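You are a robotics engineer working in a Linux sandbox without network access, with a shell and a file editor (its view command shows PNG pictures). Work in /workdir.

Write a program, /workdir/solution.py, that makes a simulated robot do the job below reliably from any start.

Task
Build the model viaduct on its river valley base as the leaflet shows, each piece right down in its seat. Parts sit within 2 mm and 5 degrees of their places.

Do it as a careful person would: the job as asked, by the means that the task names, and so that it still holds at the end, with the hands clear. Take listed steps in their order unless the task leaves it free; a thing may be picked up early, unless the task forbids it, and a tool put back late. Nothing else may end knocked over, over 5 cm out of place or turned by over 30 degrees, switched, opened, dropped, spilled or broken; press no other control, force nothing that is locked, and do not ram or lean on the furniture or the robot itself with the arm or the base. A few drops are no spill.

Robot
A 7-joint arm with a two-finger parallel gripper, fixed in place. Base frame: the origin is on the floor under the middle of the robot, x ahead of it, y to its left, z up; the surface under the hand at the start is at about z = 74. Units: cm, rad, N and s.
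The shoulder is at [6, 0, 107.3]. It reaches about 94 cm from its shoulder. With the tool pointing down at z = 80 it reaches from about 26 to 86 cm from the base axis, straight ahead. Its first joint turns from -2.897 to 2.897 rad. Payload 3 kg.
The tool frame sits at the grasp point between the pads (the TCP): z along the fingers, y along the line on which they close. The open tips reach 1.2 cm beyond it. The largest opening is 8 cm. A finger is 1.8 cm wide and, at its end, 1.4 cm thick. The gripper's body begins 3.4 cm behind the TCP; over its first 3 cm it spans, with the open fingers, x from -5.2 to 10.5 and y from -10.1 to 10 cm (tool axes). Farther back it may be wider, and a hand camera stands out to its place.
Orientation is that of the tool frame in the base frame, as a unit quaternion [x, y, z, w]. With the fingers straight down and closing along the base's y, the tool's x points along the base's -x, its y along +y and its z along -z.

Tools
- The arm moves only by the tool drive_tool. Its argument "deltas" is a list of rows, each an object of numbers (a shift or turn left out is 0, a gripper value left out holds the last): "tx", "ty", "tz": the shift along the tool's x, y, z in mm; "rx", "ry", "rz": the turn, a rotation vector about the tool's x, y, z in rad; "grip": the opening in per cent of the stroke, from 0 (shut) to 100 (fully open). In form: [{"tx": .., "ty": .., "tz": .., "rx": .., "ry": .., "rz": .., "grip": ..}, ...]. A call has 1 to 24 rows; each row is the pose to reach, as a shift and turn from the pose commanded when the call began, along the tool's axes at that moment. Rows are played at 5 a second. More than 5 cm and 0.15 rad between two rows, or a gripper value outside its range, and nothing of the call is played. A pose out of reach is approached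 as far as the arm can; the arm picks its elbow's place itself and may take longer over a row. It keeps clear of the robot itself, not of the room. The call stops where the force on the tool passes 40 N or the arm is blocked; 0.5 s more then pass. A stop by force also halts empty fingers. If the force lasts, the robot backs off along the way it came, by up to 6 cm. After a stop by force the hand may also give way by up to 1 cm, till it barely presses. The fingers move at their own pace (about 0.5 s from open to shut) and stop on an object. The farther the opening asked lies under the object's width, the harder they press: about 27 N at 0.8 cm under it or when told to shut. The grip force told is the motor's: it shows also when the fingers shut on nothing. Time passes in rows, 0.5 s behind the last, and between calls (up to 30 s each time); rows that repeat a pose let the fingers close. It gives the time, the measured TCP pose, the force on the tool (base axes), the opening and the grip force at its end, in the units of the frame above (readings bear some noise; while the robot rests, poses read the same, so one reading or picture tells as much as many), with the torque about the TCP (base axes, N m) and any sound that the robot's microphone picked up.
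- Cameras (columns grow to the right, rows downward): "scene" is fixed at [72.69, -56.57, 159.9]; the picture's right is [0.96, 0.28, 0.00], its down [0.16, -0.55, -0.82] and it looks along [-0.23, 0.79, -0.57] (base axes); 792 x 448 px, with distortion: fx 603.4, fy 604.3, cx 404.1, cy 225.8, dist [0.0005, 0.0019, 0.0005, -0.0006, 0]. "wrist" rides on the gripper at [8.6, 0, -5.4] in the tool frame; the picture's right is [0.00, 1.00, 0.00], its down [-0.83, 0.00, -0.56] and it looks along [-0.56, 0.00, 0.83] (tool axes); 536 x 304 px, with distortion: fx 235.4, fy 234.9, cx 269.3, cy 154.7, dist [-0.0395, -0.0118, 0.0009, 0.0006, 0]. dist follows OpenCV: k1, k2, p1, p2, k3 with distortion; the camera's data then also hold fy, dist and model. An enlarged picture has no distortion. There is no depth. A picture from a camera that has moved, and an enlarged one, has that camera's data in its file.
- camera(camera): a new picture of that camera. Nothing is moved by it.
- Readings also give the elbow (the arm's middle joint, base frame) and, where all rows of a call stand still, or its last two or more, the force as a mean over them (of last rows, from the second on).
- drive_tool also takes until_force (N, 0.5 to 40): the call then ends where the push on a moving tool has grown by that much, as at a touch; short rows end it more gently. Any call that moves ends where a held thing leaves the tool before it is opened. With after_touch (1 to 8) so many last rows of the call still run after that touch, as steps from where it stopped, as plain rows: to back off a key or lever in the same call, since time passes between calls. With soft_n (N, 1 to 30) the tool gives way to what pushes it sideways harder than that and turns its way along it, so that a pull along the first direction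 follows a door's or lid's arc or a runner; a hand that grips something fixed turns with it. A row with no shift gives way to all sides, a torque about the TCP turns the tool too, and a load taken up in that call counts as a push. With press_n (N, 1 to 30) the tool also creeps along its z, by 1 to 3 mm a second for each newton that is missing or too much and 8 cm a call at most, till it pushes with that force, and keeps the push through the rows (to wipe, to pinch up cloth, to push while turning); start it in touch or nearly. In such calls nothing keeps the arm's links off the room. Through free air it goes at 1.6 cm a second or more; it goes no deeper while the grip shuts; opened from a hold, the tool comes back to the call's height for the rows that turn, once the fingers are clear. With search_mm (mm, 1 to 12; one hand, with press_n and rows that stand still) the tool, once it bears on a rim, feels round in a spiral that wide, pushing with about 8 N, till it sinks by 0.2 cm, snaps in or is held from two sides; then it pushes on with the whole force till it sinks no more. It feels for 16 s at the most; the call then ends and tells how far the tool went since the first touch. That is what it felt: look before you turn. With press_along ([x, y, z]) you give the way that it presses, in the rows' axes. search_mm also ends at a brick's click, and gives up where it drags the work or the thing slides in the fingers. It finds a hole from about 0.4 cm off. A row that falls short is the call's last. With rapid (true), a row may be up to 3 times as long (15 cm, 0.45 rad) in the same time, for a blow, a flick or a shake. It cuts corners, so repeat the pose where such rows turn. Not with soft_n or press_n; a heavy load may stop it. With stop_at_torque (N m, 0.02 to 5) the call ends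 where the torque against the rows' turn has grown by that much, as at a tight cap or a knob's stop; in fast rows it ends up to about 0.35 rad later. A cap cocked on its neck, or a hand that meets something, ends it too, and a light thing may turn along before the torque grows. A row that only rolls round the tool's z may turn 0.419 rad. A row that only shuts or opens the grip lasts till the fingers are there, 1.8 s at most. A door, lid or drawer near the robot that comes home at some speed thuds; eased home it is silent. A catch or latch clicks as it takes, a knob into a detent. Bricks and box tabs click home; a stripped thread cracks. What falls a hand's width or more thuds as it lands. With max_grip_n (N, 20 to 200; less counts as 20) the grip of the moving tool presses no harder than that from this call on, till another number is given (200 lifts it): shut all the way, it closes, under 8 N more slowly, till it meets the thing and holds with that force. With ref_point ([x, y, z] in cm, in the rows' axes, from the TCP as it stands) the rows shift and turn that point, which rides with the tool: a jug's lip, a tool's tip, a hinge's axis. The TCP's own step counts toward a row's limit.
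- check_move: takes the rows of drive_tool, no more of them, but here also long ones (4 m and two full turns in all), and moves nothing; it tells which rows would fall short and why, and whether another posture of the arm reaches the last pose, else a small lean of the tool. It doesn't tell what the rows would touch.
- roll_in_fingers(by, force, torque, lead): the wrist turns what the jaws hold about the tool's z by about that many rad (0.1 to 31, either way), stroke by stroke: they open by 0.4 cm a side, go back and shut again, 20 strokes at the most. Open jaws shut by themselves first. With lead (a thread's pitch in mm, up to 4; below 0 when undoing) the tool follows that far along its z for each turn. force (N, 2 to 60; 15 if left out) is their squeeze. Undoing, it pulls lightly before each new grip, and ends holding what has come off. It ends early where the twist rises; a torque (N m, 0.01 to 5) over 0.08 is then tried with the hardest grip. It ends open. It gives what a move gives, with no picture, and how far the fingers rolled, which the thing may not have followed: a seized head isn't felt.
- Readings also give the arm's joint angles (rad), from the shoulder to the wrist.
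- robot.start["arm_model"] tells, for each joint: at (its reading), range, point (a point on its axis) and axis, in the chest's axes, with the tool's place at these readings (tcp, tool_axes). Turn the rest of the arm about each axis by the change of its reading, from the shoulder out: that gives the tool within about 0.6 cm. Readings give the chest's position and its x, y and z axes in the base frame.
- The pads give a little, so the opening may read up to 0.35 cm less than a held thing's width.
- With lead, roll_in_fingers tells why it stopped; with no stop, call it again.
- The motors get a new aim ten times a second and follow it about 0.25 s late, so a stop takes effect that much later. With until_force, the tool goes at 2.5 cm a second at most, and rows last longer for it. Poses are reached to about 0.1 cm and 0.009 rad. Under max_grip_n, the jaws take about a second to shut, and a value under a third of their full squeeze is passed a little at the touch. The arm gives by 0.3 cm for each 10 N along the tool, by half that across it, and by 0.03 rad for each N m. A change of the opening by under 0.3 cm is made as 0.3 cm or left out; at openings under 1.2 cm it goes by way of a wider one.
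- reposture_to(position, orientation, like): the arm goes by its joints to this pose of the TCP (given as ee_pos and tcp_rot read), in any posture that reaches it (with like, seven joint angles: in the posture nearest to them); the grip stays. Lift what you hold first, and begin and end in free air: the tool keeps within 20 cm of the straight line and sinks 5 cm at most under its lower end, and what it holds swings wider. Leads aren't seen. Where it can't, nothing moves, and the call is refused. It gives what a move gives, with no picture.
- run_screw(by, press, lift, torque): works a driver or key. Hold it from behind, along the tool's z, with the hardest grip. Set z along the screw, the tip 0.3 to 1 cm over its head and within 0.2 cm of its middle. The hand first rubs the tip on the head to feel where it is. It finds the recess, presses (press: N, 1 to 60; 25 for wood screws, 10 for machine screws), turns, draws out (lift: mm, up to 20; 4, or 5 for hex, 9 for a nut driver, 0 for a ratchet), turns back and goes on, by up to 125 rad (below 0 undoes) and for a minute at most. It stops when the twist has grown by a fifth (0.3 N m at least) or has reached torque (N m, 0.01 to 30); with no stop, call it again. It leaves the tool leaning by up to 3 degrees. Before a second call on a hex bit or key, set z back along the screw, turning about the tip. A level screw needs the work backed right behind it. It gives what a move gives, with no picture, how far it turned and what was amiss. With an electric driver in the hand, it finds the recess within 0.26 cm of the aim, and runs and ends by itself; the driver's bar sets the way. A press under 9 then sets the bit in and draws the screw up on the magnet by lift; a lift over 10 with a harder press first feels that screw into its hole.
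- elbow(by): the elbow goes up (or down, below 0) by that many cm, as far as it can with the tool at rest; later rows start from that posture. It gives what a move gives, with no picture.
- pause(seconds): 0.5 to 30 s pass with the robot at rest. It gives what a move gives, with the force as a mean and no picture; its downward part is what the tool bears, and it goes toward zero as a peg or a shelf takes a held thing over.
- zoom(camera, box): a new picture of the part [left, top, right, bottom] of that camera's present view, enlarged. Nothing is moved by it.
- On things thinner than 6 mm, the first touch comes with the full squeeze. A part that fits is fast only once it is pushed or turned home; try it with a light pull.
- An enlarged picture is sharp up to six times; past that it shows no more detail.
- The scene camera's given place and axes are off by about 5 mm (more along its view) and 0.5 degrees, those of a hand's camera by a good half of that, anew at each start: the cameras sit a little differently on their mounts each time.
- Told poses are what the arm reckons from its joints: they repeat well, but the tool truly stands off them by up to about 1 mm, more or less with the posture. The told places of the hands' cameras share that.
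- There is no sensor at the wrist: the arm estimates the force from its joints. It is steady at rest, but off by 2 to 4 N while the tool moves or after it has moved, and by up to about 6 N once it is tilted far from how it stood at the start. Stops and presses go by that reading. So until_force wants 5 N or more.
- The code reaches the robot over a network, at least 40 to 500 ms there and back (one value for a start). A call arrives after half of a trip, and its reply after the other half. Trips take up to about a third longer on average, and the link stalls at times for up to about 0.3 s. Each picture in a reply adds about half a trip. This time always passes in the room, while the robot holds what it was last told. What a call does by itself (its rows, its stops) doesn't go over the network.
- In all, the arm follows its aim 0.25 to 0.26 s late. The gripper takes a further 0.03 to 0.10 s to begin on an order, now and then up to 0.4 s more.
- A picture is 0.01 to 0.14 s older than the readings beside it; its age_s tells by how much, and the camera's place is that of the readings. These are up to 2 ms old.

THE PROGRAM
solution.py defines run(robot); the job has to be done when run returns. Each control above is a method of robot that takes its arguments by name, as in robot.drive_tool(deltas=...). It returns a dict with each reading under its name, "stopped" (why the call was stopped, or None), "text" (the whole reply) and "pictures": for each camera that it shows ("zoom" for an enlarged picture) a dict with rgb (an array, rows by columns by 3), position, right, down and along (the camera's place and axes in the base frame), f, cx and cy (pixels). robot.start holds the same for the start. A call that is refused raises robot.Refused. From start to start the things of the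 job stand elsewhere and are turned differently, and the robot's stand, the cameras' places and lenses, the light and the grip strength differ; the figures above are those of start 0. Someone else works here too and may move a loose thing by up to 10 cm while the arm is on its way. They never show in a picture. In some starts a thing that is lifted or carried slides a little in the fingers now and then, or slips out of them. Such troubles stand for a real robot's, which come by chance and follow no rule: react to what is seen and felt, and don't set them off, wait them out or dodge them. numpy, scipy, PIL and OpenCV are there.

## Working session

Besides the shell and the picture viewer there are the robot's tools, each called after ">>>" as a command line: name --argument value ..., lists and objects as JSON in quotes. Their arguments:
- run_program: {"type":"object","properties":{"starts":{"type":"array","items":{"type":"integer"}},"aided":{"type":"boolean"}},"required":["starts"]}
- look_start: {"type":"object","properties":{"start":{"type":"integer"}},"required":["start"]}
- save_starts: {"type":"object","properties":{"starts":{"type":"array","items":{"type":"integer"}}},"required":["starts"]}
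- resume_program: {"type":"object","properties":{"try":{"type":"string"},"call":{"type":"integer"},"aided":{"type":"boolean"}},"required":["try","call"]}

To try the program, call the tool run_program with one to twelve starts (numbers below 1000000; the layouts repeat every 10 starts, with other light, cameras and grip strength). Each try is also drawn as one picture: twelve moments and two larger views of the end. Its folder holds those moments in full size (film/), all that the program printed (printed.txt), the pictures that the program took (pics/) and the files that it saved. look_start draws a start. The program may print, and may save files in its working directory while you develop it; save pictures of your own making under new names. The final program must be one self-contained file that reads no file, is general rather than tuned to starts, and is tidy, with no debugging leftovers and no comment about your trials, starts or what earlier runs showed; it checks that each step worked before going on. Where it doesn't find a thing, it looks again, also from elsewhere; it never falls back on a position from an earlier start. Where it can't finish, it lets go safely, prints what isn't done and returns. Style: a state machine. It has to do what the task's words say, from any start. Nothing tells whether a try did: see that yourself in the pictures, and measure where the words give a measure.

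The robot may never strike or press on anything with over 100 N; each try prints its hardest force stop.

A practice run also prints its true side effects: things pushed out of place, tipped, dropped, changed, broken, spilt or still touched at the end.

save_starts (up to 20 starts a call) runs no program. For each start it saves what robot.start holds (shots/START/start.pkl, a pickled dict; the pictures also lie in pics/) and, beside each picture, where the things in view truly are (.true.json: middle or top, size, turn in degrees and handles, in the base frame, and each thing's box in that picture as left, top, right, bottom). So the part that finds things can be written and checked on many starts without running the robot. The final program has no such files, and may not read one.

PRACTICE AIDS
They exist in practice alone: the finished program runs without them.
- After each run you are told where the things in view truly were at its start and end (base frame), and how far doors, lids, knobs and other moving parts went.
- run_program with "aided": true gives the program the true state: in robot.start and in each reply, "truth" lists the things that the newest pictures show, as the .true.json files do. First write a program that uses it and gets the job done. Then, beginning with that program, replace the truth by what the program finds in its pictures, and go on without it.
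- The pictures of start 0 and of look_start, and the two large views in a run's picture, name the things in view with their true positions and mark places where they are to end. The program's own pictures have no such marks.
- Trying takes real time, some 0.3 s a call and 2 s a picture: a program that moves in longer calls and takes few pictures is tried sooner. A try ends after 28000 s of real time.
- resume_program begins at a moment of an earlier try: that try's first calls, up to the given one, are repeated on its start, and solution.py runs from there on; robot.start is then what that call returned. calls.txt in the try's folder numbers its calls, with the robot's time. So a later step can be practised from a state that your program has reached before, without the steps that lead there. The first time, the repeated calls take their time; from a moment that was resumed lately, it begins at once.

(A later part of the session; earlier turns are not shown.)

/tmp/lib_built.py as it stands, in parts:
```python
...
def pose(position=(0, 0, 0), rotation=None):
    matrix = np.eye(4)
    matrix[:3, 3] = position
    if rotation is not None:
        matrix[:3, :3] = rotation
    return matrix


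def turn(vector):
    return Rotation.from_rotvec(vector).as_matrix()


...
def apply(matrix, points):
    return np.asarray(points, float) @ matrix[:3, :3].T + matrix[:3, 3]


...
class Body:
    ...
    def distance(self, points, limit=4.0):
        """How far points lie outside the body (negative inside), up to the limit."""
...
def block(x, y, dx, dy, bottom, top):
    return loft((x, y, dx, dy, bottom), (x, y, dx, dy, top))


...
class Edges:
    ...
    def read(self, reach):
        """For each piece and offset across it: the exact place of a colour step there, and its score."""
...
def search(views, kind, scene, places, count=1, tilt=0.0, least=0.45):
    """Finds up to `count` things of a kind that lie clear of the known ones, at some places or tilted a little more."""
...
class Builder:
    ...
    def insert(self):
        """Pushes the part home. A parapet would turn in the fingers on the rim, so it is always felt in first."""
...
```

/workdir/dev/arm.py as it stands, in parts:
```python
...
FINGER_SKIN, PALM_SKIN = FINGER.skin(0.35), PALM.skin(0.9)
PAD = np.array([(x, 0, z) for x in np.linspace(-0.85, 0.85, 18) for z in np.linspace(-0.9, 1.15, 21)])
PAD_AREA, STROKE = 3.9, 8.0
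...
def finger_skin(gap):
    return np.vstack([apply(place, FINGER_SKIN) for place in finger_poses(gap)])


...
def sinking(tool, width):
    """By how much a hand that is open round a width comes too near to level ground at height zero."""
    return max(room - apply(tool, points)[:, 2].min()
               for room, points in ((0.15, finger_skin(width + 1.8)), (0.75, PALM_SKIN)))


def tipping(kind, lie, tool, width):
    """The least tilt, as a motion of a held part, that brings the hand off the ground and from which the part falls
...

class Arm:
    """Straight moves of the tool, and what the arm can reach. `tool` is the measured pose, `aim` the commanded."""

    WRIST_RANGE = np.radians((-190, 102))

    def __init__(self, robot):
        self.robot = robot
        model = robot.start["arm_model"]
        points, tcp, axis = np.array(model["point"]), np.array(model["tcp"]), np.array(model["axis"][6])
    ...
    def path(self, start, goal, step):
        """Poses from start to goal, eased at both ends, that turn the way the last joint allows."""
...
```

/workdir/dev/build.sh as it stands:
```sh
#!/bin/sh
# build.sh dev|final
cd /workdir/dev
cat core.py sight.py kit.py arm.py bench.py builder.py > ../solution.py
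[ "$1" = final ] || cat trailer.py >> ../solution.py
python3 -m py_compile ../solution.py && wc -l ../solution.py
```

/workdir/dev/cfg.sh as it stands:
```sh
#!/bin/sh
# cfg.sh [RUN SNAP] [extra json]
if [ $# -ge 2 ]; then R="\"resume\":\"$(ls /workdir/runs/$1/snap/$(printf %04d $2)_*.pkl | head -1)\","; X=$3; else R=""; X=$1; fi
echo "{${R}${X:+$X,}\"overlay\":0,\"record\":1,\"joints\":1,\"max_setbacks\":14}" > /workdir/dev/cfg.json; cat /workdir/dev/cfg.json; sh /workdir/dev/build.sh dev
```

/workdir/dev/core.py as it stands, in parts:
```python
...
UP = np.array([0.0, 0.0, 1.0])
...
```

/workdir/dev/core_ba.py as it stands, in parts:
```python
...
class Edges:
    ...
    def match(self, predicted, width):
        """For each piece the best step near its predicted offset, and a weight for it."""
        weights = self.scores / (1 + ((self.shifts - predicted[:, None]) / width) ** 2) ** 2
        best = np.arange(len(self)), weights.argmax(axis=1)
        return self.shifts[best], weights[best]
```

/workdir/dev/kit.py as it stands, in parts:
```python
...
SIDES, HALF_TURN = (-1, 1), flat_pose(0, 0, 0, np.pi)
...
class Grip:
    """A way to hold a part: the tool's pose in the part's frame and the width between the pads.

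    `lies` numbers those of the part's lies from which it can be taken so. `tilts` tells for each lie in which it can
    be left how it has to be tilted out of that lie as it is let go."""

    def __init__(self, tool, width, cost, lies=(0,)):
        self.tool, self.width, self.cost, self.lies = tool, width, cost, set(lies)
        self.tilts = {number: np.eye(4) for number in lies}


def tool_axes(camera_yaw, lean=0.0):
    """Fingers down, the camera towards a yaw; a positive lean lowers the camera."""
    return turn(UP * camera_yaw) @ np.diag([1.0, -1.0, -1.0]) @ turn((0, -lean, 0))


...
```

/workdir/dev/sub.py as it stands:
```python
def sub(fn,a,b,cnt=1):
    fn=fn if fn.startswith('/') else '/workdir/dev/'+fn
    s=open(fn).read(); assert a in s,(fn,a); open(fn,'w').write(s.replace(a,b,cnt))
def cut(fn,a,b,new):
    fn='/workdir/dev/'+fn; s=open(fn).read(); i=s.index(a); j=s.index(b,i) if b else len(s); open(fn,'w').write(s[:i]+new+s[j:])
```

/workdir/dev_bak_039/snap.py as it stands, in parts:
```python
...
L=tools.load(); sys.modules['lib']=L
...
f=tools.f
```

```bash
cd /workdir; cat /tmp/t.py; sh dev/cfg.sh; time python3 /tmp/t.py; cat dev/hk_stress.py; cat dev/snap.py; cat dev/q.py
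```

```text
import sys,time; sys.path.insert(0,'/workdir/dev')
from snap import *
from collections import Counter
for k in L.PIECES:
    t=time.time(); G=L.all_round(k); print(k.name,len(G),'%.1fs'%(time.time()-t),' '.join('%d%s'%(i,f(l[2,:3],1)) for i,l in enumerate(k.lies)),'rests',len(k.rests))
    for i in range(len(k.lies)):
        c=Counter((j,j in g.lies) for g in G if i in g.lies for j in g.tilts)
        print('   ',i,' '.join('%d%s:%d'%(j,'' if e else 't',n) for (j,e),n in sorted(c.items())))
{"overlay":0,"record":1,"joints":1,"max_setbacks":14}
2041 ../solution.py
pier footing 202 0.2s 0[0.0 0.0 1.0] 1[1.0 0.0 0.0] 2[0.6 0.0 -0.8] 3[-0.6 0.0 -0.8] 4[-1.0 0.0 0.0] rests 3
    0 0:122
    1 1:40
    2 
    3 
    4 4:40
pier 680 0.7s 0[0.0 0.0 1.0] 1[1.0 0.0 0.0] 2[0.0 1.0 0.0] 3[0.0 -1.0 0.0] 4[-1.0 0.0 0.0] rests 3
    0 0:266 1t:29 1:18 2t:21 2:31 3t:21 3:31 4t:29 4:18
    1 0t:5 0:18 1:118
    2 0t:20 0:31 2:138
    3 0t:20 0:31 3:138
    4 0t:5 0:18 4:118
abutment 330 1.2s 0[0.0 0.0 1.0] 1[1.0 0.0 -0.1] 2[0.0 1.0 0.0] 3[0.0 -1.0 0.0] 4[-1.0 0.0 0.0] rests 5
    0 0:117 1:16 2t:2 2:26 3t:2 3:26 4t:8 4:20
    1 0:16 1:86
    2 0:26 2:74
    3 0:26 3:74
    4 0:20 4:67
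arch 472 1.2s 0[0.0 0.0 1.0] 1[1.0 0.0 0.0] 2[0.0 1.0 0.1] 3[-0.0 0.0 -1.0] 4[0.0 -1.0 0.1] 5[-1.0 0.0 0.0] rests 4
    0 0:114 1t:7 1:31 5t:7 5:31
    1 0t:14 0:31 1:143 2t:12 2:12 3t:14 3:15 4t:12 4:12
    2 1t:2 1:12 2:68 5t:2 5:12
    3 1t:3 1:15 3:76 5t:3 5:15
    4 1t:2 1:12 4:68 5t:2 5:12
    5 0t:14 0:31 2t:12 2:12 3t:14 3:15 4t:12 4:12 5:143
track 0 0.0s 0[0.0 0.0 1.0] 1[-0.0 0.0 -1.0] rests 2
    0 
    1 
parapet 812 1.0s 0[0.0 0.0 1.0] 1[1.0 0.0 0.0] 2[0.0 1.0 0.0] 3[-0.0 0.0 -1.0] 4[0.0 -1.0 0.0] 5[-1.0 0.0 0.0] rests 2
    0 0:196 1:43 5:43
    1 0t:46 0:43 1:263 2t:22 2:5 3t:48 3:41 4t:22 4:5
    2 1:5 2:44 5:5
    3 1:41 3:190 5:41
    4 1:5 4:44 5:5
    5 0t:46 0:43 2t:22 2:5 3t:48 3:41 4t:22 4:5 5:263
hut 754 0.8s 0[0.0 0.0 1.0] 1[1.0 0.0 0.0] 2[0.0 1.0 0.0] 3[0.0 0.5 -0.9] 4[0.0 -0.5 -0.9] 5[0.0 -1.0 0.0] 6[-1.0 0.0 0.0] rests 7
    0 0:226 1t:21 1:15 2t:27 2:6 5t:25 5:7 6t:21 6:15
    1 0t:28 0:15 1:118
    2 0t:29 0:6 2:110 3:40
    3 2t:22 2:40 3:115 4t:7 4:36
    4 3t:7 3:36 4:115 5t:21 5:39
    5 0t:28 0:7 4:39 5:110
    6 0t:28 0:15 6:118
"""dev-only: lets go of loads at random moments of the carry, to practise the recovery"""
import numpy as np, os, re
def before(L,b,state,S,log,cfg):
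    if not hasattr(S,'rng'):
        seed=int(re.findall(r'\d+',os.getcwd())[-1])*1000+cfg.get('seed',0)
        S.rng=np.random.default_rng(seed); S.drops=0; S.done=set()
        steps=cfg.get('steps',list(range(17))); 
        S.steps=set(S.rng.choice(steps,min(len(steps),cfg.get('count',2)),replace=False).tolist()); log('STRESS steps',S.steps)
    if S.state!='carry' or b.job.step not in S.steps: return None
    S.steps.discard(b.job.step)
    def carry():
        arm=b.arm; arm.slide(L.UP*1.5,0.7)
        way=arm.way(arm.aim,b.above(b.hover(0),1.0),lambda p:b.above(p,2.5)[2,3],0.7,0.7)
        k=int(S.rng.integers(1,max(2,min(22,int(len(way)*cfg.get('upto',0.8))))))
        rows=[]
        for i,p in enumerate(way[:k+2]):
            tw=L.pose_twist(L.inverse(arm.aim)@p)*(10,10,10,1,1,1); rows.append(dict(zip(("tx","ty","tz","rx","ry","rz"),tw.tolist())))
            if i>=k: rows[-1]['grip']=min(100,100*(b.job.grip.width+0.8)/8)
        arm.note(arm.robot.drive_tool(deltas=rows)); arm.aim=arm.tool; arm.set_opening(0)
        log('DROPPED',b.job.part.kind.name,'row',k,'of',len(way),np.round(arm.tool[:3,3],1)); S.notes.append('(drop %d/%d z%.0f)'%(k,len(way),arm.tool[2,3]))
        return b.slipped_out() if b.dropped() else b.carry
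    carry.__name__='carry'
    return carry
"""load a snapshot offline"""
import sys,io,zlib,pickle,glob,types
sys.path.insert(0,'/workdir/dev')
import tools,numpy as np
L=tools.load(); sys.modules['lib']=L
def snap(run,call):
    G=L.__dict__; statics={}
    for k in [v for v in G.values() if isinstance(v,L.Kind)]+list(L.TRAYS):
        statics['k'+k.name]=k; statics['s'+k.name]=k.shape
        for i,g in enumerate(k.grips): statics['g%s%d'%(k.name,i)]=g
    statics.update(top=L.TOP,finger=L.FINGER,palm=L.PALM,robot=None)
    for k,v in G.items():
        if isinstance(v,type) and v.__module__==L.Kind.__module__: statics['c'+k]=v
    class U(pickle.Unpickler):
        def persistent_load(s,k): return statics[k]
    path=glob.glob('/workdir/runs/%s/snap/%04d_*'%(run,call))[0]
    b=L.Builder.__new__(L.Builder); d,name=U(io.BytesIO(zlib.decompress(open(path,'rb').read()))).load(); b.__dict__.update(d)
    b.bench.__dict__.setdefault('pulled',False)
    [p.__dict__.setdefault(k,v) for p in b.bench.things for k,v in dict(stopovers=0,tries=0,failed_grips=L.Counter()).items()]
    return b
f=tools.f
import re,sys
# q.py RUN built_from n_lines [skip] : very compact log; of each run of L lines on one kind only the first and the best
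L=[l for l in open('/workdir/runs/%s/log.txt'%sys.argv[1]).read().split('\n') if ' miss ' not in l and 'TEXT' not in l]
key=sys.argv[2]; key='built %s,'%key if key.isdigit() else key
i=next(k for k,l in enumerate(L) if key in l); out=[]; grp=[]
def flush():
    if grp:
        q=[float(re.search(r'q=(\S+)',g).group(1)) for g in grp]; b=max(range(len(q)),key=lambda k:q[k]+ (0.05 if k<2 else 0))
        out.append(grp[0]+('' if len(grp)==1 else ' (+%d, best %.2f%s)'%(len(grp)-1,q[b],'' if b<2 else ' after'+grp[b-b%2][grp[b-b%2].index(' d='):]))); grp.clear()
for l in L[i:]:
    l=re.sub(r' J\[.*?\]','',l); l=re.sub(r' \(\d+\.\ds\)','',l); l=re.sub(r"\{'until_force': (\S+)\}",r'uf\1',l); l=re.sub(r"\{'press_n.*?\}",'SPIRAL',l)
    l=re.sub(r'  \[built (\d+), clock (\d+), real \d+, call \d+\]',r' b\1',l).replace(' drive ',' ').replace('stopped in row','row').replace('0.00','0').replace('-0 ','0 ')
    m=re.match(r'   L\d+ (.*) q=',l)
    if m:
        if grp and re.match(r'   L\d+ (.*) q=',grp[0]).group(1)!=m.group(1): flush()
        grp.append(l); continue
    flush(); out.append(l[:135])
flush(); s=int(sys.argv[4]) if len(sys.argv)>4 else 0
print('\n'.join(out[s:s+int(sys.argv[3])]))
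real	0m6.010s
user	0m5.961s
sys	0m0.108s
```

```bash
cd /workdir; cat dev/devhook.py; cat dev/trailer.py; diff dev_bak_039/arm.py dev/arm.py | head -150
```

```text
"""dev-only logging: log.txt, overlays in dbg/, pickled views, state snapshots for resume"""
import os, time, json, pickle, types, traceback, io, zlib
import numpy as np, cv2
import tools
class Stop(Exception): pass
def f(a,n=2): return '['+' '.join('%.*f'%(n,x) for x in np.ravel(a))+']'
def wrap(G):
    L=types.SimpleNamespace(**G)
    def run(robot):
        cfg=json.load(open('/workdir/dev/cfg.json'))
        os.makedirs('dbg',exist_ok=True); os.makedirs('snap',exist_ok=True)
        fh=open('log.txt','w'); t0=time.time(); S=types.SimpleNamespace(calls=0,n=0,clock=0,state='',depth=0,notes=[])
        def log(*a): print(*a,file=fh,flush=True)
        statics={}
        for k in [v for v in G.values() if isinstance(v,L.Kind)]+list(L.TRAYS):
            statics['k'+k.name]=k; statics['s'+k.name]=k.shape
            for i,g in enumerate(k.grips): statics['g%s%d'%(k.name,i)]=g
        statics['top']=L.TOP; statics['finger']=L.FINGER; statics['palm']=L.PALM
        for k,v in G.items():
            if isinstance(v,type) and v.__module__==L.Kind.__module__: statics['c'+k]=v
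        class Proxy:
            Refused=robot.Refused; start=robot.start
            def __getattr__(s,name):
                fn=getattr(robot,name)
                def call(**kw):
                    S.calls+=1; r=fn(**kw); S.clock=r.get('clock',S.clock)
                    if name!='zoom' and 'ee_pos' in r:
                        opt={k:v for k,v in kw.items() if k!='deltas'}
                        T=L.pose(r['ee_pos'],L.Rotation.from_quat(r['tcp_rot']).as_matrix())
                        log('   #%d %s n=%d %s -> %s yaw%.1f lean%.1f F%s gap%.2f/%.0f'%(S.calls,name[:5],len(kw.get('deltas',())),opt or '',f(r['ee_pos']),np.degrees(L.yaw_of(T)),np.degrees(np.arccos(min(1,-T[2,2]))),f(r['contact_force'],1),r['finger_gap'],r['gripper_force']),'J'+f(r['joint angles'],1) if cfg.get('joints') else '',('STOP '+str(r['stopped'])) if r['stopped'] else '', ('SOUND '+str(r['sound'])) if r.get('sound') else '')
                        if r['stopped'] or cfg.get('text'): log('      TEXT',r['text'][:260].replace('\n',' | '))
                    return r
                return call
        proxy=Proxy(); statics['robot']=proxy
        names={id(v):k[1:] for k,v in statics.items() if k[0]=='s'}
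        ids={id(v):k for k,v in statics.items()}
        class P(pickle.Pickler):
            def persistent_id(s,o): return ids.get(id(o))
        class U(pickle.Unpickler):
            def persistent_load(s,k): return statics[k]
        def dump(o,path):
            b=io.BytesIO(); P(b).dump(o); open(path,'wb').write(zlib.compress(b.getvalue(),1))
        def slim(v): return dict(rgb=v.rgb.astype(np.uint8),f=v.f,centre=v.centre,pose=v.pose,screens=[('finger' if b.shape is L.FINGER else 'palm' if b.shape is L.PALM else 'link',b.pose) for b in v.screens])
        loc0,search0,cal0=G['locate'],G['search'],G['calibrate']
        def locate(views,group,scene,frame,sigma,*a,**k):
            if S.depth: return loc0(views,group,scene,frame,sigma,*a,**k)
            before=group[0].pose.copy(); t=time.time()
            rec=dict(views=[slim(v) for v in views],scene=[(names[id(b.shape)],b.pose.copy(),b in group) for b in list(scene)+[g for g in group if g not in scene]],frame=frame,sigma=sigma) if cfg.get('record') else None
            q=loc0(views,group,scene,frame,sigma,*a,**k); S.n+=1
            tw=L.pose_twist(L.inverse(frame)@group[0].pose@L.inverse(before)@frame)
            name=names[id(group[0].shape)]+('' if hasattr(group[0],'kind') else '(cam)')
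            log('   L%03d %s q=%.2f d=%s r=%s (%.1fs)'%(S.n,name,q,f(tw[:3]),f(np.degrees(tw[3:]),1),time.time()-t))
            if rec: rec['q']=q; open('dbg/%03d.pkl'%S.n,'wb').write(zlib.compress(pickle.dumps(rec),1))
            if cfg.get('overlay') or q<0.6:
                sc=[b for b in scene if b not in group]+list(group)
                tools.grid([tools.overlay(L,v,sc,1,group,'L%d %s %s %.2f'%(S.n,S.state,name,q)) for v in views],min(2,len(views)),'dbg/%03d.jpg'%S.n)
            return q
        def search(views,kind,scene,spots,*a,**k):
            S.depth+=1; t=time.time()
            try: r=search0(views,kind,scene,spots,*a,**k)
            finally: S.depth-=1
            if 'tilt' in k:
                S.n+=1; log('   S%03d'%S.n)
                open('dbg/%03d_search.pkl'%S.n,'wb').write(zlib.compress(pickle.dumps(dict(views=[slim(v) for v in views],scene=[(b.kind.name,b.pose.copy(),b in r) for b in list(scene)+r],ground=S.ground,kind=kind.name)),1))
                tools.grid([tools.overlay(L,v,list(scene)+r,1,r,'S%d %s'%(S.n,kind.name)) for v in views],2,'dbg/%03d_search.jpg'%S.n)
            log('   search %s spots=%d views=%d (%.1fs):'%(kind.name,0,len(views),time.time()-t),' '.join(f(p.pose[:3,3])+'%.1f'%np.degrees(L.yaw_of(p.pose))+('' if p.pose[2,2]>.99 else 'TILT%.0f'%np.degrees(np.arccos(np.clip(p.pose[2,2],-1,1)))) for p in r))
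            return r
        def calibrate(views,bodies,known):
            t=time.time(); S.n+=1
            if cfg.get('record'): open('dbg/%03d_cal.pkl'%S.n,'wb').write(zlib.compress(pickle.dumps(dict(views=[slim(v) for v in views],scene=[(b.kind.name,b.pose.copy(),True) for b in bodies],known=known)),1))
            c=cal0(views,bodies,known); rise=0; tw=L.pose_twist(known@c)
            log('   calibrate %s %s rise %.3f (%.1fs)'%(f(tw[:3],3),f(tw[3:],4),rise,time.time()-t))
            if cfg.get('overlay'): tools.grid([tools.overlay(L,v,bodies,1) for v in views],3,'dbg/%03d_cal.jpg'%S.n)
            return c
        G.update(locate=locate,search=search,calibrate=calibrate)
        pf0=L.Bench.places_to_fall
        def pf(self,kind,middle,radius):
            S.ground=(middle,radius); return pf0(self,kind,middle,radius)
        L.Bench.places_to_fall=pf
        B=L.Builder; sb0=B.setback; fo0=L.Arm.follow
        def follow(self,poses,*a,**k):
            r=fo0(self,poses,*a,**k); log('      miss',f(self.tool[:3,3]-poses[-1][:3,3]),f(L.turn_vector(self.tool[:3,:3]@poses[-1][:3,:3].T)*1000,0)) if len(poses) else 0; return r
        L.Arm.follow=follow
        def setback(self,reason,*a,**k):
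            log('!! SETBACK',reason); S.notes.append('%d:%s'%(len(self.bench.built),reason)); return sb0(self,reason,*a,**k)
        B.setback=setback
        try:
            if cfg.get('resume'):
                b=B.__new__(B); d,name=U(io.BytesIO(zlib.decompress(open(cfg['resume'],'rb').read()))).load(); b.__dict__.update(d)
                [b.__dict__.setdefault(k,v) for k,v in dict(last_seen={},surveyed=True,door_known=False,fresh_starts=L.Counter()).items()]; b.bench.__dict__.setdefault('pulled',False); b.job and b.job.__dict__.setdefault('tow',[]); [p.__dict__.setdefault(k,v) for p in b.bench.things for k,v in dict(stopovers=0,tries=0,failed_grips=L.Counter()).items()]; b.job and [b.job.__dict__.setdefault(k,v) for k,v in dict(tries=0,gripped=b.job.held,origin=b.job.part.pose).items()]
                state=getattr(b,cfg.get('resume_state') or name); S.calls=int(os.path.basename(cfg['resume']).split('_')[0])
            else:
                b=B(proxy); state=b.first_state() if hasattr(b,'first_state') else b.find_base
                for fr in b.cameras.frames.values(): fr.rgb=None
            while state:
                S.state=state.__name__; j=b.job
                log('%s  [built %d, clock %.0f, real %.0f, call %d]'%(S.state.upper(),len(b.bench.built),S.clock,time.time()-t0,S.calls),
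                    '%s step %s at %s lean %.0f open %s'%(j.part.kind.name,j.step,f(j.part.pose[:3,3]),np.degrees(np.arccos(-j.grip.tool[2,2])),f([j.taking,j.leaving],1)) if j and S.state=='approach' else '')
                if S.state in cfg.get('snap',['select','align']): dump((b.__dict__,S.state),'snap/%04d_%s.pkl'%(S.calls,S.state))
                if S.state=='select' and len(b.bench.built)>=cfg.get('stop_built',99): break
                if len(S.notes)>cfg.get('max_setbacks',99): break
                if cfg.get('stop_stuck') and S.notes and 'can be taken' in S.notes[-1]: break
                if S.state=='select' and any(p.lie or p.up[2]<.9997 for p in b.bench.loose): log('   LOOSE',' '.join('%s%s lie%d up%.0f'%(p.kind.name[:7],f(p.middle,1),p.lie,np.degrees(np.arccos(min(1,p.up[2])))) for p in b.bench.loose if p.lie or p.up[2]<.9997))
                if 'hook' in cfg:
                    import importlib; state=importlib.import_module(cfg['hook']).before(L,b,state,S,log,cfg) or state
                state=b.advance(state) if hasattr(b,'advance') else state()
            print('built %d calls %d clock %.0f real %.0f'%(len(b.bench.built),S.calls,S.clock,time.time()-t0),'; '.join(S.notes)[:600])
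        except Exception:
            log(traceback.format_exc()); print(traceback.format_exc()[-900:])
        finally:
            G.update(locate=loc0,search=search0,calibrate=cal0); B.setback=sb0; L.Arm.follow=fo0; L.Bench.places_to_fall=pf0; fh.close()
    return run


# ================= DEV TRAILER (never part of the final file) =================
import sys as _sys
_sys.path.insert(0, '/workdir/dev')
import devhook as _devhook
run = _devhook.wrap(globals())
29a30,53
> def sinking(tool, width):
>     """By how much a hand that is open round a width comes too near to level ground at height zero."""
>     return max(room - apply(tool, points)[:, 2].min()
>                for room, points in ((0.15, finger_skin(width + 1.8)), (0.75, PALM_SKIN)))
> 
> 
> def tipping(kind, lie, tool, width):
>     """The least tilt, as a motion of a held part, that brings the hand off the ground and from which the part falls
>     back into a lie; or None."""
>     fingers, corners = (lie @ tool)[:3, 2], apply(lie, kind.shape.hull)
>     ahead = unit(fingers * (1, 1, 0))
>     sole = corners[corners[:, 2] < 0.05]
>     hinge = sole[(sole @ ahead).argmax()]
>     for angle in (0.15, 0.3, 0.45) if abs((lie @ tool)[2, 1]) < 0.1 else ():
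>         tipped = pose(hinge, turn(np.cross(UP, ahead) * angle)) @ pose(-hinge) @ lie
>         if unit(apply(tipped, kind.shape.centroid) - hinge) @ ahead > -0.15:
>             break
>         hand = tipped @ tool
>         if hand[2, 2] < -0.65 and sinking(hand, width) < apply(tipped, kind.shape.hull)[:, 2].min():
>             clear = Body(kind.shape, lie).distance(apply(hand, PALM_SKIN), 0.5).min() > 0.25
>             return inverse(lie) @ tipped if clear else None
>     return None
> 
> 
31c55
<     """The grip that comes nearest to a tool pose while the hand stays off the part and the ground, or None."""
---
>     """The grip near a tool pose that serves in the most lies with the hand off the part and the ground, or None."""
33,42c57,62
<     width = high[axis] - low[axis]
<     lies = {number: lie @ tool for number, lie in enumerate(kind.lies)}
<     lies = {number: place for number, place in lies.items() if place[2, 2] < -0.55 and abs(place[2, 1]) < 0.2}
<     if not lies:
<         return None
<     back = max((room - apply(place, points)[:, 2].min()) / -place[2, 2] for place in lies.values()
<                for room, points in ((0.15, finger_skin(width + 1.8)), (0.75, PALM_SKIN)))
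<     part = Body(kind.shape, np.eye(4))
<     for more in np.arange(0, 2.5, 0.4):
<         drawn = tool @ pose(-UP * (max(back, 0) + more))
---
>     width, part = high[axis] - low[axis], Body(kind.shape, np.eye(4))
>     hands = {number: lie @ tool for number, lie in enumerate(kind.lies)}
>     backs = {number: max(0.0, sinking(hand, width) / -hand[2, 2]) for number, hand in hands.items()
>              if hand[2, 2] < -0.55 and abs(hand[2, 1]) < 0.2}
>     for back, more in product(sorted(set(backs.values()), reverse=True), np.arange(0, 2.5, 0.4)):
>         drawn = tool @ pose(-UP * (back + more))
45,47c65,66
<         if area < min(0.8, 0.36 * (high - low).min() ** 2):
<             break
<         if (part.distance(apply(drawn, PALM_SKIN), 0.5).min() > 0.35
---
>         if (area > min(0.8, 0.36 * (high - low).min() ** 2)
>                 and part.distance(apply(drawn, PALM_SKIN), 0.5).min() > 0.35
48a68
>             lies = [number for number in backs if backs[number] <= back + more]
50c70,75
<             return Grip(drawn, width, cost + 3 * min(1 + place[2, 2] for place in lies.values()), lies)
---
>             grip = Grip(drawn, width, cost + 3 * min(1 + hands[number][2, 2] for number in lies), lies)
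>             for number in set(hands) - grip.lies:
>                 tilt = tipping(kind, kind.lies[number], drawn, width)
>                 if tilt is not None:
>                     grip.tilts[number] = tilt
>             return grip
79c104
<             turns[number] = min(turns[number], 1 + min(turns[other] for other in grip.lies))
---
>             turns[number] = min(turns[number], 1 + min(turns[other] for other in grip.tilts))
83,84c108,112
<                       if goal in grip.lies and min(turns[other] for other in grip.lies) < turns[goal]}
<             yield [grip for grip in grips if {lie, goal} <= grip.lies], goal, list(onward.values()) if goal else easiest
---
>                       if goal in grip.lies and min(turns[other] for other in grip.tilts) < turns[goal]}
>             serving = [grip for grip in grips if lie in grip.lies and goal in grip.tilts]
>             for level in (True, False):
>                 chosen = [grip for grip in serving if (goal in grip.lies) == level]
>                 yield chosen, goal, list(onward.values()) if goal else easiest
166,171c194,206
<     def way(self, start, goal):
<         """A fast path that gives way inwards where it would leave the arm's reach."""
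<         path = self.path(start, goal, 4.5)
<         if min(self.posture(place)[0] for place in path) > 0.6:
<             return path
<         return [self.within_reach(place) for place in self.path(start, goal, 2.8)]
---
>     def way(self, start, goal, clear, slope, spare):
>         """A fast path that rises and sinks once, at a slope, so as to keep over the height that `clear` asks of each
>         pose. It gives way inwards where it would leave the arm's reach."""
>         for step in (4.5, 3.8, 2.8, 1.6):
>             path = [start] + self.path(start, goal, step)
>             needed, rows = grey_dilation([clear(place) for place in path], 3), np.arange(len(path))
>             needed = np.minimum(np.maximum.accumulate(needed), np.maximum.accumulate(needed[::-1])[::-1])
>             heights = (needed - slope * step * np.abs(rows[:, None] - rows)).max(axis=1)
>             path = [self.within_reach(raised(place, height - place[2, 3]), spare)
>                     for place, height in zip(path, heights)]
>             if np.linalg.norm(np.diff(path, axis=0)[:, :3, 3], axis=1).max() < 4.8:
>                 break
>         return self.path(start, path[0], 3.0) + path[1:] + self.path(path[-1], goal, 3.0)
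```

```bash
cd /workdir; cat > /tmp/t2.py <<'E'
import sys,time; sys.path.insert(0,'/workdir/dev')
from snap import *
from itertools import product
k=L.FOOTING; axis=1; box=L.block(0,0,1.35,2.96,2.2,2.9); low,high=box.min(0),box.max(0); width=2.96
part=L.Body(k.shape,np.eye(4)); res=[]
for side,ang in product((-1,1),(35,40,45,50,55)):
  for sgn in (1,-1):
    a=np.radians(ang); along=np.array([-sgn*np.sin(a),0,-np.cos(a)]); closing=side*np.eye(3)[1]
    R=np.column_stack([np.cross(closing,along),closing,along]); best=None
    for x,z in product(np.arange(-1,2.1,.1)*sgn,np.arange(2.8,4.4,.05)):
        T=L.pose((x,0,z),R); pad=L.apply(T,L.PAD); area=L.PAD_AREA*np.mean(((pad>low)&(pad<high)).all(1))
        if area<0.15: continue
        fd=part.distance(L.apply(T,L.finger_skin(width+.35)),.3).min()
        if fd<0.05: continue
        s=[L.sinking(k.lies[i]@T,width) for i in (0,1 if sgn>0 else 4)]
        if best is None or (max(s)<=0,area)>(max(best[3])<=0,best[0]): best=(area,x,z,s,fd)
    if sgn>0: print(side,ang,best and f(best[:3]),best and f(best[3]),best and best[4])
E
python3 /tmp/t2.py; grep -h "SETBACK.*slipped" -A0 runs/0{2,3}*/log.txt | sort | uniq -c; grep -l "slipped" runs/03[0-9]*/log.txt | head -40
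```

```text
-1 35 [0.38 0.10 3.80] [-1.42 0.96] 0.08645934322848836
-1 40 [0.33 0.50 3.80] [-0.50 -0.00] 0.08616812929717366
-1 45 [0.37 0.10 3.80] [0.39 -0.05] 0.0973980899785829
-1 50 [0.39 0.20 3.75] [1.31 -0.14] 0.07006375849109414
-1 55 [0.42 0.20 3.70] [2.20 -0.14] 0.05399263541142352
1 35 [0.38 0.10 3.80] [-2.14 4.20] 0.08645934322848792
1 40 [0.36 0.10 3.80] [-2.14 3.36] 0.08616812929717366
1 45 [0.37 0.10 3.80] [-2.15 2.49] 0.09739808997858246
1 50 [0.39 0.20 3.75] [-1.65 1.50] 0.07006375849109414
1 55 [0.31 0.80 3.70] [-1.04 -0.02] 0.05399263541142352
      3 !! SETBACK the abutment slipped out
      4 !! SETBACK the arch slipped out
      1 !! SETBACK the hut slipped out
      3 !! SETBACK the parapet slipped out
      4 !! SETBACK the pier footing slipped out
     14 --
runs/030_start51/log.txt
runs/030_start56/log.txt
runs/038_start67/log.txt
runs/038_start69/log.txt
runs/039_start70/log.txt
runs/039_start89/log.txt
```

```bash
cd /workdir; cat dev/sub.py; cat > /tmp/e.py <<'E'
import sys; sys.path.insert(0,'/workdir/dev')
from sub import *
cut('arm.py','def tipping(','class Arm:','''def drawn_clear(kind, tool, width):
    """A tool pose, drawn back just so far that the hand is off a part."""
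    part = Body(kind.shape, np.eye(4))
    for _ in range(20):
        lack = max(room - part.distance(apply(tool, points), 0.5).min()
                   for room, points in ((0.05, finger_skin(width + 0.35)), (0.35, PALM_SKIN)))
        if lack <= 0:
            break
        tool = tool @ pose(-UP * (lack + 0.03))
    return tool


def clasp(kind, box, axis, tool):
    """The grip near a tool pose that serves in the most lies with the hand off the part and the ground, or None."""
    low, high = box.min(axis=0), box.max(axis=0)
    width = high[axis] - low[axis]
    hands = {number: lie @ tool for number, lie in enumerate(kind.lies)}
    backs = {number: max(0.0, sinking(hand, width) / -hand[2, 2]) for number, hand in hands.items()
             if hand[2, 2] < -0.55 and abs(hand[2, 1]) < 0.2}
    for back in sorted(set(backs.values()), reverse=True):
        drawn = drawn_clear(kind, tool @ pose(-UP * back), width)
        pad = apply(drawn, PAD)
        area = PAD_AREA * np.mean(((pad > low) & (pad < high)).all(axis=1))
        if area > min(0.8, 0.36 * (high - low).min() ** 2):
            lies = [number for number in backs if backs[number] <= np.linalg.norm((drawn - tool)[:3, 3]) + 0.01]
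            cost = 1 / np.sqrt(area) + np.linalg.norm(drawn[:3, 3] - kind.shape.centroid) / 3
            return Grip(drawn, width, cost + 3 * min(1 + hands[number][2, 2] for number in lies), lies)
    return None


@lru_cache(maxsize=None)
def all_round(kind):
    """Grips from all sides of a part. Those that serve in two lies can turn it from one to the other."""
    grips = []
    angles = np.radians(np.add.outer((0, 90, 180, 270), (0, 20, 35, 40, 45, 50, 55, 70))).ravel()
    for axis, box in kind.clasps:
        middle, size = box.mean(axis=0), np.ptp(box, axis=0)
        spans = (size / 2 - 0.7).clip(0.35) * (np.arange(3) != axis)
        sites = product(*(np.unique(np.linspace(-span, span, 5 if span > 3 else 3)) for span in spans))
        for site, side, angle in product(sites, SIDES, angles):
            closing = side * np.eye(3)[axis]
            along = turn(closing * angle) @ np.eye(3)[axis - 1]
            tool = pose(middle + site, np.column_stack([np.cross(closing, along), closing, along]))
            grips.append(clasp(kind, box, axis, tool))
    return sorted(filter(None, grips), key=lambda grip: grip.cost)


def stopover_plans(kind, lie):
    """Yields (grips, next lie, grips to go on with) for a part in some lie, first what brings it nearest to upright."""
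    easiest = sorted(kind.grips, key=lambda grip: grip.cost)[:2]
    if lie == 0:
        yield kind.grips, 0, easiest
    grips, turns = all_round(kind), [0] + [np.inf] * (len(kind.lies) - 1)
    for grip in grips * 3:
        for number in grip.lies:
            turns[number] = min(turns[number], 1 + min(turns[other] for other in grip.lies))
    for goal in np.argsort(turns):
        if turns[goal] < turns[lie] or goal == lie:
            onward = {tuple(grip.tool[:3, :3].round(1).flat): grip for grip in grips[::-1]
                      if goal in grip.lies and min(turns[other] for other in grip.lies) < turns[goal]}
            yield [grip for grip in grips if {lie, goal} <= grip.lies], goal, list(onward.values()) if goal else easiest


''')
cut('kit.py','    `lies` numbers those of the part','def tool_axes','''    `lies` numbers those of the part's lies in which it can be taken and left so."""

    def __init__(self, tool, width, cost, lies=(0,)):
        self.tool, self.width, self.cost, self.lies = tool, width, cost, set(lies)


''')
E
python3 /tmp/e.py; sed -i 's/for j in g.tilts/for j in g.lies/' /tmp/t.py; sh dev/build.sh dev; python3 /tmp/t.py
```

```text
def sub(fn,a,b,cnt=1):
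    fn=fn if fn.startswith('/') else '/workdir/dev/'+fn
    s=open(fn).read(); assert a in s,(fn,a); open(fn,'w').write(s.replace(a,b,cnt))
def cut(fn,a,b,new):
    fn='/workdir/dev/'+fn; s=open(fn).read(); i=s.index(a); j=s.index(b,i) if b else len(s); open(fn,'w').write(s[:i]+new+s[j:])
2023 ../solution.py
pier footing 558 1.5s 0[0.0 0.0 1.0] 1[1.0 0.0 0.0] 2[0.6 0.0 -0.8] 3[-0.6 0.0 -0.8] 4[-1.0 0.0 0.0] rests 3
    0 0:240 1:4 4:4
    1 0:4 1:163
    2 
    3 
    4 0:4 4:163
pier 912 2.4s 0[0.0 0.0 1.0] 1[1.0 0.0 0.0] 2[0.0 1.0 0.0] 3[0.0 -1.0 0.0] 4[-1.0 0.0 0.0] rests 3
    0 0:374 1:25 2:49 3:49 4:25
    1 0:25 1:152
    2 0:49 2:191
    3 0:49 3:191
    4 0:25 4:152
abutment 551 3.2s 0[0.0 0.0 1.0] 1[1.0 0.0 -0.1] 2[0.0 1.0 0.0] 3[0.0 -1.0 0.0] 4[-1.0 0.0 0.0] rests 5
    0 0:271 1:24 2:65 3:65 4:37
    1 0:24 1:123
    2 0:65 2:129
    3 0:65 3:128
    4 0:37 4:91
arch 1922 11.9s 0[0.0 0.0 1.0] 1[1.0 0.0 0.0] 2[0.0 1.0 0.1] 3[-0.0 0.0 -1.0] 4[0.0 -1.0 0.1] 5[-1.0 0.0 0.0] rests 4
    0 0:482 1:153 5:153
    1 0:153 1:655 2:62 3:76 4:62
    2 1:62 2:260 5:62
    3 1:76 3:316 5:76
    4 1:62 4:260 5:62
    5 0:153 2:62 3:76 4:62 5:655
track 0 0.0s 0[0.0 0.0 1.0] 1[-0.0 0.0 -1.0] rests 2
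    0 
    1 
parapet 1802 2.2s 0[0.0 0.0 1.0] 1[1.0 0.0 0.0] 2[0.0 1.0 0.0] 3[-0.0 0.0 -1.0] 4[0.0 -1.0 0.0] 5[-1.0 0.0 0.0] rests 2
    0 0:284 1:80 5:80
    1 0:80 1:670 2:20 3:76 4:20
    2 1:20 2:150 5:20
    3 1:76 3:270 5:76
    4 1:20 4:150 5:20
    5 0:80 2:20 3:76 4:20 5:670
hut 996 1.4s 0[0.0 0.0 1.0] 1[1.0 0.0 0.0] 2[0.0 1.0 0.0] 3[0.0 0.5 -0.9] 4[0.0 -0.5 -0.9] 5[0.0 -1.0 0.0] 6[-1.0 0.0 0.0] rests 7
    0 0:276 1:13 2:8 5:10 6:13
    1 0:13 1:157
    2 0:8 2:146 3:55
    3 2:55 3:151 4:36
    4 3:36 4:151 5:54
    5 0:10 4:54 5:147
    6 0:13 6:157
```

```bash
cd /workdir; cat > /tmp/e.py <<'E'
import sys; sys.path.insert(0,'/workdir/dev')
from sub import *
sub('arm.py','.clip(0.35) * (np','.clip(0.35 * (size.max() < 3)) * (np')
sub('arm.py','(0, 20, 35, 40, 45, 50, 55, 70)','(0, 20, 35, 40, 50, 55, 70)')
E
python3 /tmp/e.py;  sh dev/build.sh dev; python3 /tmp/t.py; python3 - <<'E'
import sys; sys.path.insert(0,'/workdir/dev')
from snap import *
for g in L.all_round(L.FOOTING):
    if {0,1}<=g.lies: print(f(g.tool[:3,3]),f(g.tool[:3,2]),f(g.tool[:3,0]),g.width,g.cost)
E
python3 dev/q.py 040_start102 "way is blocked" 14; grep -n "way is blocked\|keeps moving" runs/040_start10[02]/log.txt
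```

```text
2023 ../solution.py
pier footing 492 1.2s 0[0.0 0.0 1.0] 1[1.0 0.0 0.0] 2[0.6 0.0 -0.8] 3[-0.6 0.0 -0.8] 4[-1.0 0.0 0.0] rests 3
    0 0:216 1:4 4:4
    1 0:4 1:142
    2 
    3 
    4 0:4 4:142
pier 792 2.0s 0[0.0 0.0 1.0] 1[1.0 0.0 0.0] 2[0.0 1.0 0.0] 3[0.0 -1.0 0.0] 4[-1.0 0.0 0.0] rests 3
    0 0:318 1:22 2:38 3:38 4:22
    1 0:22 1:135
    2 0:38 2:162
    3 0:38 3:162
    4 0:22 4:135
abutment 485 3.0s 0[0.0 0.0 1.0] 1[1.0 0.0 -0.1] 2[0.0 1.0 0.0] 3[0.0 -1.0 0.0] 4[-1.0 0.0 0.0] rests 5
    0 0:221 1:19 2:50 3:50 4:32
    1 0:19 1:108
    2 0:50 2:111
    3 0:50 3:110
    4 0:32 4:86
arch 574 3.5s 0[0.0 0.0 1.0] 1[1.0 0.0 0.0] 2[0.0 1.0 0.1] 3[-0.0 0.0 -1.0] 4[0.0 -1.0 0.1] 5[-1.0 0.0 0.0] rests 4
    0 0:136 1:39 5:39
    1 0:39 1:183 2:16 3:18 4:16
    2 1:16 2:80 5:16
    3 1:18 3:90 5:18
    4 1:16 4:80 5:16
    5 0:39 2:16 3:18 4:16 5:183
track 0 0.0s 0[0.0 0.0 1.0] 1[-0.0 0.0 -1.0] rests 2
    0 
    1 
parapet 1072 1.3s 0[0.0 0.0 1.0] 1[1.0 0.0 0.0] 2[0.0 1.0 0.0] 3[-0.0 0.0 -1.0] 4[0.0 -1.0 0.0] 5[-1.0 0.0 0.0] rests 2
    0 0:254 1:68 5:68
    1 0:68 1:380 2:4 3:64 4:4
    2 1:4 2:46 5:4
    3 1:64 3:246 5:64
    4 1:4 4:46 5:4
    5 0:68 2:4 3:64 4:4 5:380
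hut 872 1.1s 0[0.0 0.0 1.0] 1[1.0 0.0 0.0] 2[0.0 1.0 0.0] 3[0.0 0.5 -0.9] 4[0.0 -0.5 -0.9] 5[0.0 -1.0 0.0] 6[-1.0 0.0 0.0] rests 7
    0 0:240 1:11 2:8 5:10 6:11
    1 0:11 1:138
    2 0:8 2:128 3:46
    3 2:46 3:133 4:36
    4 3:36 4:133 5:45
    5 0:10 4:45 5:129
    6 0:11 6:138
[0.81 0.00 3.71] [-0.82 0.00 -0.57] [-0.57 0.00 0.82] 2.96 3.2831424652231567
[0.68 0.00 3.78] [-0.64 0.00 -0.77] [0.77 0.00 -0.64] 2.96 3.519715741361249
[0.74 0.00 3.78] [-0.64 0.00 -0.77] [0.77 0.00 -0.64] 2.96 3.6812226235969554
[0.50 0.00 3.91] [-0.64 0.00 -0.77] [0.77 0.00 -0.64] 2.96 3.707115371313202
!! SETBACK the way is blocked
SELECT b7 
   LOOSE arch[16.4 69.6 77.6] lie0 up3
APPROACH b7 arch step 7 at [55.81 25.33 74.53] lean 0 open [7.6 7.6]
   #194 n=17  -> [37.65 48.25 96.03] yaw129.9 lean0.3 F[-1.2 -0.1 -0.5] gap7.56/0  
   #195 n=17  -> [38.12 47.25 95.96] yaw129.6 lean0.3 F[-1.1 -1.9 0.6] gap7.56/0  
!! SETBACK the way is blocked
SELECT b7 
   LOOSE arch[16.4 69.6 77.6] lie0 up3
APPROACH b7 arch step 7 at [55.81 25.33 74.53] lean 0 open [7.6 7.6]
   #196 n=16  -> [38.37 46.78 96.00] yaw129.1 lean0.1 F[-1.3 -3.0 -0.3] gap7.56/0  
   #197 n=16  -> [38.58 46.41 95.95] yaw129.1 lean0.3 F[-1.6 -2.7 -2.2] gap7.56/0  
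!! SETBACK the way is blocked
START_AFRESH b7 
runs/040_start100/log.txt:376:!! SETBACK the part keeps moving
runs/040_start100/log.txt:386:!! SETBACK the part keeps moving
runs/040_start100/log.txt:954:!! SETBACK the part keeps moving
runs/040_start102/log.txt:430:!! SETBACK the way is blocked
runs/040_start102/log.txt:438:!! SETBACK the way is blocked
runs/040_start102/log.txt:446:!! SETBACK the way is blocked
runs/040_start102/log.txt:628:!! SETBACK the part keeps moving
```

```bash
cd /workdir; sed -n 412,446p runs/040_start102/log.txt | cut -c1-220; echo; sed -n 366,396p runs/040_start100/log.txt | cut -c1-200
```

```text
      miss [-0.00 -0.01 -0.02] [1 -2 2]
   #188 drive n=24  -> [13.64 72.25 96.03] yaw-18.1 lean0.3 F[-1.3 -2.8 -1.4] gap7.98/0 J[1.6 0.7 -0.2 1.4 0.1 1.1 -1.4]  
   #189 drive n=24  -> [14.90 77.45 95.96] yaw119.5 lean0.3 F[-0.2 -1.0 1.6] gap7.98/0 J[1.2 0.9 0.4 1.0 -0.4 1.3 -3.6]  
   #190 drive n=2  -> [14.89 77.56 96.01] yaw123.7 lean0.3 F[-3.1 0.1 -0.5] gap7.98/0 J[1.1 1.0 0.7 0.9 -0.6 1.3 -3.6]  
      miss [0.03 -0.03 0.01] [2 -5 -2]
   L102 arch q=0.09 d=[0.00 -0.02 -0.06] r=[0.2 -0.2 0.1] (0.1s)
   L103 arch q=0.09 d=[0.00 -0.03 -0.07] r=[0.2 -0.8 0.5] (0.1s)
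   L104 arch q=0.02 d=[0.00 0.03 -0.02] r=[-0.2 -0.0 -0.1] (0.1s)
   L105 arch q=0.04 d=[-0.00 -0.23 -0.01] r=[1.4 -0.7 -0.7] (0.1s)
   S106
   search arch spots=3096 views=3 (22.0s): [16.23 69.67 74.32]161.7
SELECT  [built 7, clock 369, real 916, call 191] 
   LOOSE arch[16.4 69.6 77.6] lie0 up3
APPROACH  [built 7, clock 369, real 916, call 191] arch step 7 at [55.81 25.33 74.53] lean 0 open [7.6 7.6]
   #192 drive n=24  -> [36.95 49.43 95.80] yaw131.0 lean0.3 F[-0.3 -2.4 -1.3] gap7.56/0 J[-0.1 1.7 1.8 2.0 -1.6 1.9 -3.6]  
      miss [-18.85 24.10 11.64] [-1 5 -110]
   #193 drive n=17  -> [37.17 49.13 95.93] yaw130.4 lean0.3 F[-0.8 -1.7 0.1] gap7.56/0 J[-0.2 1.7 1.8 2.0 -1.6 1.8 -3.6]  
      miss [-18.63 23.80 11.77] [-1 5 -121]
!! SETBACK the way is blocked
SELECT  [built 7, clock 397, real 941, call 193] 
   LOOSE arch[16.4 69.6 77.6] lie0 up3
APPROACH  [built 7, clock 397, real 941, call 193] arch step 7 at [55.81 25.33 74.53] lean 0 open [7.6 7.6]
   #194 drive n=17  -> [37.65 48.25 96.03] yaw129.9 lean0.3 F[-1.2 -0.1 -0.5] gap7.56/0 J[-0.2 1.7 1.9 2.0 -1.6 1.9 -3.6]  
      miss [-18.15 22.92 11.87] [1 6 -128]
   #195 drive n=17  -> [38.12 47.25 95.96] yaw129.6 lean0.3 F[-1.1 -1.9 0.6] gap7.56/0 J[-0.2 1.6 1.8 2.0 -1.5 1.8 -3.6]  
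      miss [-17.68 21.92 11.80] [-4 4 -134]
!! SETBACK the way is blocked
SELECT  [built 7, clock 399, real 944, call 195] 
   LOOSE arch[16.4 69.6 77.6] lie0 up3
APPROACH  [built 7, clock 399, real 944, call 195] arch step 7 at [55.81 25.33 74.53] lean 0 open [7.6 7.6]
   #196 drive n=16  -> [38.37 46.78 96.00] yaw129.1 lean0.1 F[-1.3 -3.0 -0.3] gap7.56/0 J[-0.2 1.7 1.9 2.0 -1.6 1.9 -3.6]  
      miss [-17.43 21.45 11.84] [-2 -1 -143]
   #197 drive n=16  -> [38.58 46.41 95.95] yaw129.1 lean0.3 F[-1.6 -2.7 -2.2] gap7.56/0 J[-0.2 1.7 1.9 2.0 -1.6 1.9 -3.6]  
      miss [-17.22 21.08 11.79] [-4 -2 -143]
!! SETBACK the way is blocked

SELECT  [built 5, clock 386, real 873, call 163] 
APPROACH  [built 5, clock 386, real 874, call 163] abutment step 5 at [69.18 33.29 74.60] lean 16 open [7.6 7.6]
   #164 drive n=24  -> [69.84 38.14 95.96] yaw-49.4 lean8.4 F[0.3 1.1 0.3] gap7.56/0 J[0.2 0.8 0.4 1.2 -0.2 1.2 -1.7]  
   #165 drive n=23  -> [69.24 33.35 92.52] yaw-158.6 lean15.7 F[0.5 -0.2 1.4] gap7.56/0 J[0.5 0.6 0.0 1.8 -0.1 0.6 0.2]  
      miss [0.04 -0.01 0.08] [3 4 6]
   L093 abutment q=0.72 d=[0.03 -0.02 -0.02] r=[0.0 -0.0 -0.2] (0.0s)
   L094 abutment q=0.73 d=[0.00 0.00 -0.01] r=[0.0 -0.0 0.1] (0.0s)
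   L095 abutment q=0.71 d=[0.00 0.00 -0.00] r=[0.0 -0.0 -0.0] (0.0s)
   L096 abutment q=0.76 d=[0.01 0.01 -0.01] r=[-0.0 0.0 0.0] (0.0s)
   L097 abutment q=0.76 d=[0.00 0.00 -0.00] r=[-0.0 0.0 0.0] (0.0s)
!! SETBACK the part keeps moving
SELECT  [built 5, clock 398, real 889, call 166] 
APPROACH  [built 5, clock 398, real 889, call 166] abutment step 5 at [69.22 33.29 74.57] lean 12 open [5.2 5.2]
   #167 drive n=20  -> [69.22 33.36 92.35] yaw-69.0 lean11.9 F[-2.9 0.9 0.5] gap5.17/0 J[0.1 0.7 0.5 1.5 -0.1 1.0 -1.4]  
      miss [-0.02 0.01 -0.00] [3 2 3]
   L098 abutment q=0.72 d=[-0.06 -0.01 -0.01] r=[-0.1 0.0 0.3] (0.1s)
   L099 abutment q=0.71 d=[-0.00 0.01 -0.01] r=[0.1 0.0 0.0] (0.0s)
   L100 abutment q=0.72 d=[-0.00 0.00 -0.00] r=[0.0 0.0 0.0] (0.0s)
   L101 abutment q=0.78 d=[-0.09 -0.03 -0.00] r=[0.1 -0.0 0.1] (0.0s)
   L102 abutment q=0.81 d=[-0.00 0.00 -0.00] r=[0.0 -0.0 0.0] (0.1s)
!! SETBACK the part keeps moving
SELECT  [built 5, clock 404, real 897, call 168] 
APPROACH  [built 5, clock 404, real 898, call 168] abutment step 5 at [69.19 33.32 74.55] lean 16 open [7.6 7.6]
   #169 drive n=20  -> [69.21 33.40 92.38] yaw-158.5 lean15.8 F[-1.8 1.2 1.4] gap7.56/0 J[0.5 0.6 0.0 1.8 -0.1 0.6 0.2]  
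      miss [-0.00 0.05 0.02] [-7 -2 1]
   L103 abutment q=0.76 d=[0.01 -0.00 0.01] r=[0.0 0.0 0.0] (0.1s)
   L104 abutment q=0.74 d=[0.00 0.00 -0.00] r=[0.0 -0.0 -0.1] (0.1s)
   L105 abutment q=0.74 d=[-0.00 -0.00 0.00] r=[0.0 0.0 0.0] (0.0s)
   L106 abutment q=0.70 d=[0.01 0.00 -0.01] r=[-0.0 0.0 -0.0] (0.0s)
   L107 abutment q=0.70 d=[0.00 0.00 -0.00] r=[-0.0 0.0 -0.0] (0.0s)
GRASP  [built 5, clock 410, real 904, call 170] 
```

```bash
cd /workdir; grep -n "sides = \|inward [-+]" dev_bak_0*/builder.py; python3 - <<'E'
import glob,re
import numpy as np
out=[]
for p in sorted(glob.glob('/workdir/runs/0[34]*/log.txt')):
    L=open(p).read().split('\n')
    for i,l in enumerate(L):
        if l.startswith('APPROACH') and ' abutment ' in l:
            q=[]
            for m in L[i+1:]:
                if not m.startswith(' '): break
                r=re.match(r'   L(\d+) abutment q=(\S+)',m)
                if r: q.append((int(r.group(1)),float(r.group(2))))
            if len(q)>=5: out.append((q[-3][1]-q[-1][1],p.split('/')[3],q[-3],q[-1][1],re.search(r'lean (\d+)',l).group(1)))
out.sort(); print(len(out)); 
for o in out[:16]: print(o)
print(np.percentile([o[0] for o in out],[10,25,50,75]))
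E
```

```text
dev_bak_030/builder.py:223:        sides = (-55, 45, 135) if self.searches % 2 == 0 else (-85, 0, 95, 170)
dev_bak_030/builder.py:225:        views = self.tour([self.cameras.aimed(middle, inward - np.radians(side), 0.0, height) for side in sides])
dev_bak_039/builder.py:230:        sides = (-55, 45, 135) if self.searches % 2 == 0 else (-85, 0, 95, 170)
dev_bak_039/builder.py:232:        views = self.tour([self.cameras.aimed(middle, inward - np.radians(side), 0.0, height) for side in sides])
97
(-0.09000000000000008, '040_start100', (100, 0.72), 0.81, '12')
(-0.050000000000000044, '040_start100', (95, 0.71), 0.76, '16')
(0.020000000000000018, '038_start67', (62, 0.72), 0.7, '0')
(0.030000000000000027, '030_start50', (75, 0.68), 0.65, '16')
(0.030000000000000027, '038_start64', (71, 0.75), 0.72, '16')
(0.030000000000000027, '040_start100', (86, 0.77), 0.74, '16')
(0.030000000000000027, '040_start110', (72, 0.68), 0.65, '16')
(0.040000000000000036, '040_start100', (105, 0.74), 0.7, '16')
(0.050000000000000044, '030_start50', (51, 0.77), 0.72, '0')
(0.050000000000000044, '039_start74', (75, 0.77), 0.72, '16')
(0.050000000000000044, '040_start110', (49, 0.77), 0.72, '0')
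(0.05999999999999994, '040_start104', (96, 0.74), 0.68, '16')
(0.06000000000000005, '038_start61', (56, 0.8), 0.74, '0')
(0.06000000000000005, '038_start69', (85, 0.63), 0.57, '55')
(0.06999999999999995, '030_start54', (78, 0.7), 0.63, '16')
(0.07999999999999996, '039_start70', (49, 0.83), 0.75, '0')
[0.05 0.1  0.14 0.15]
```

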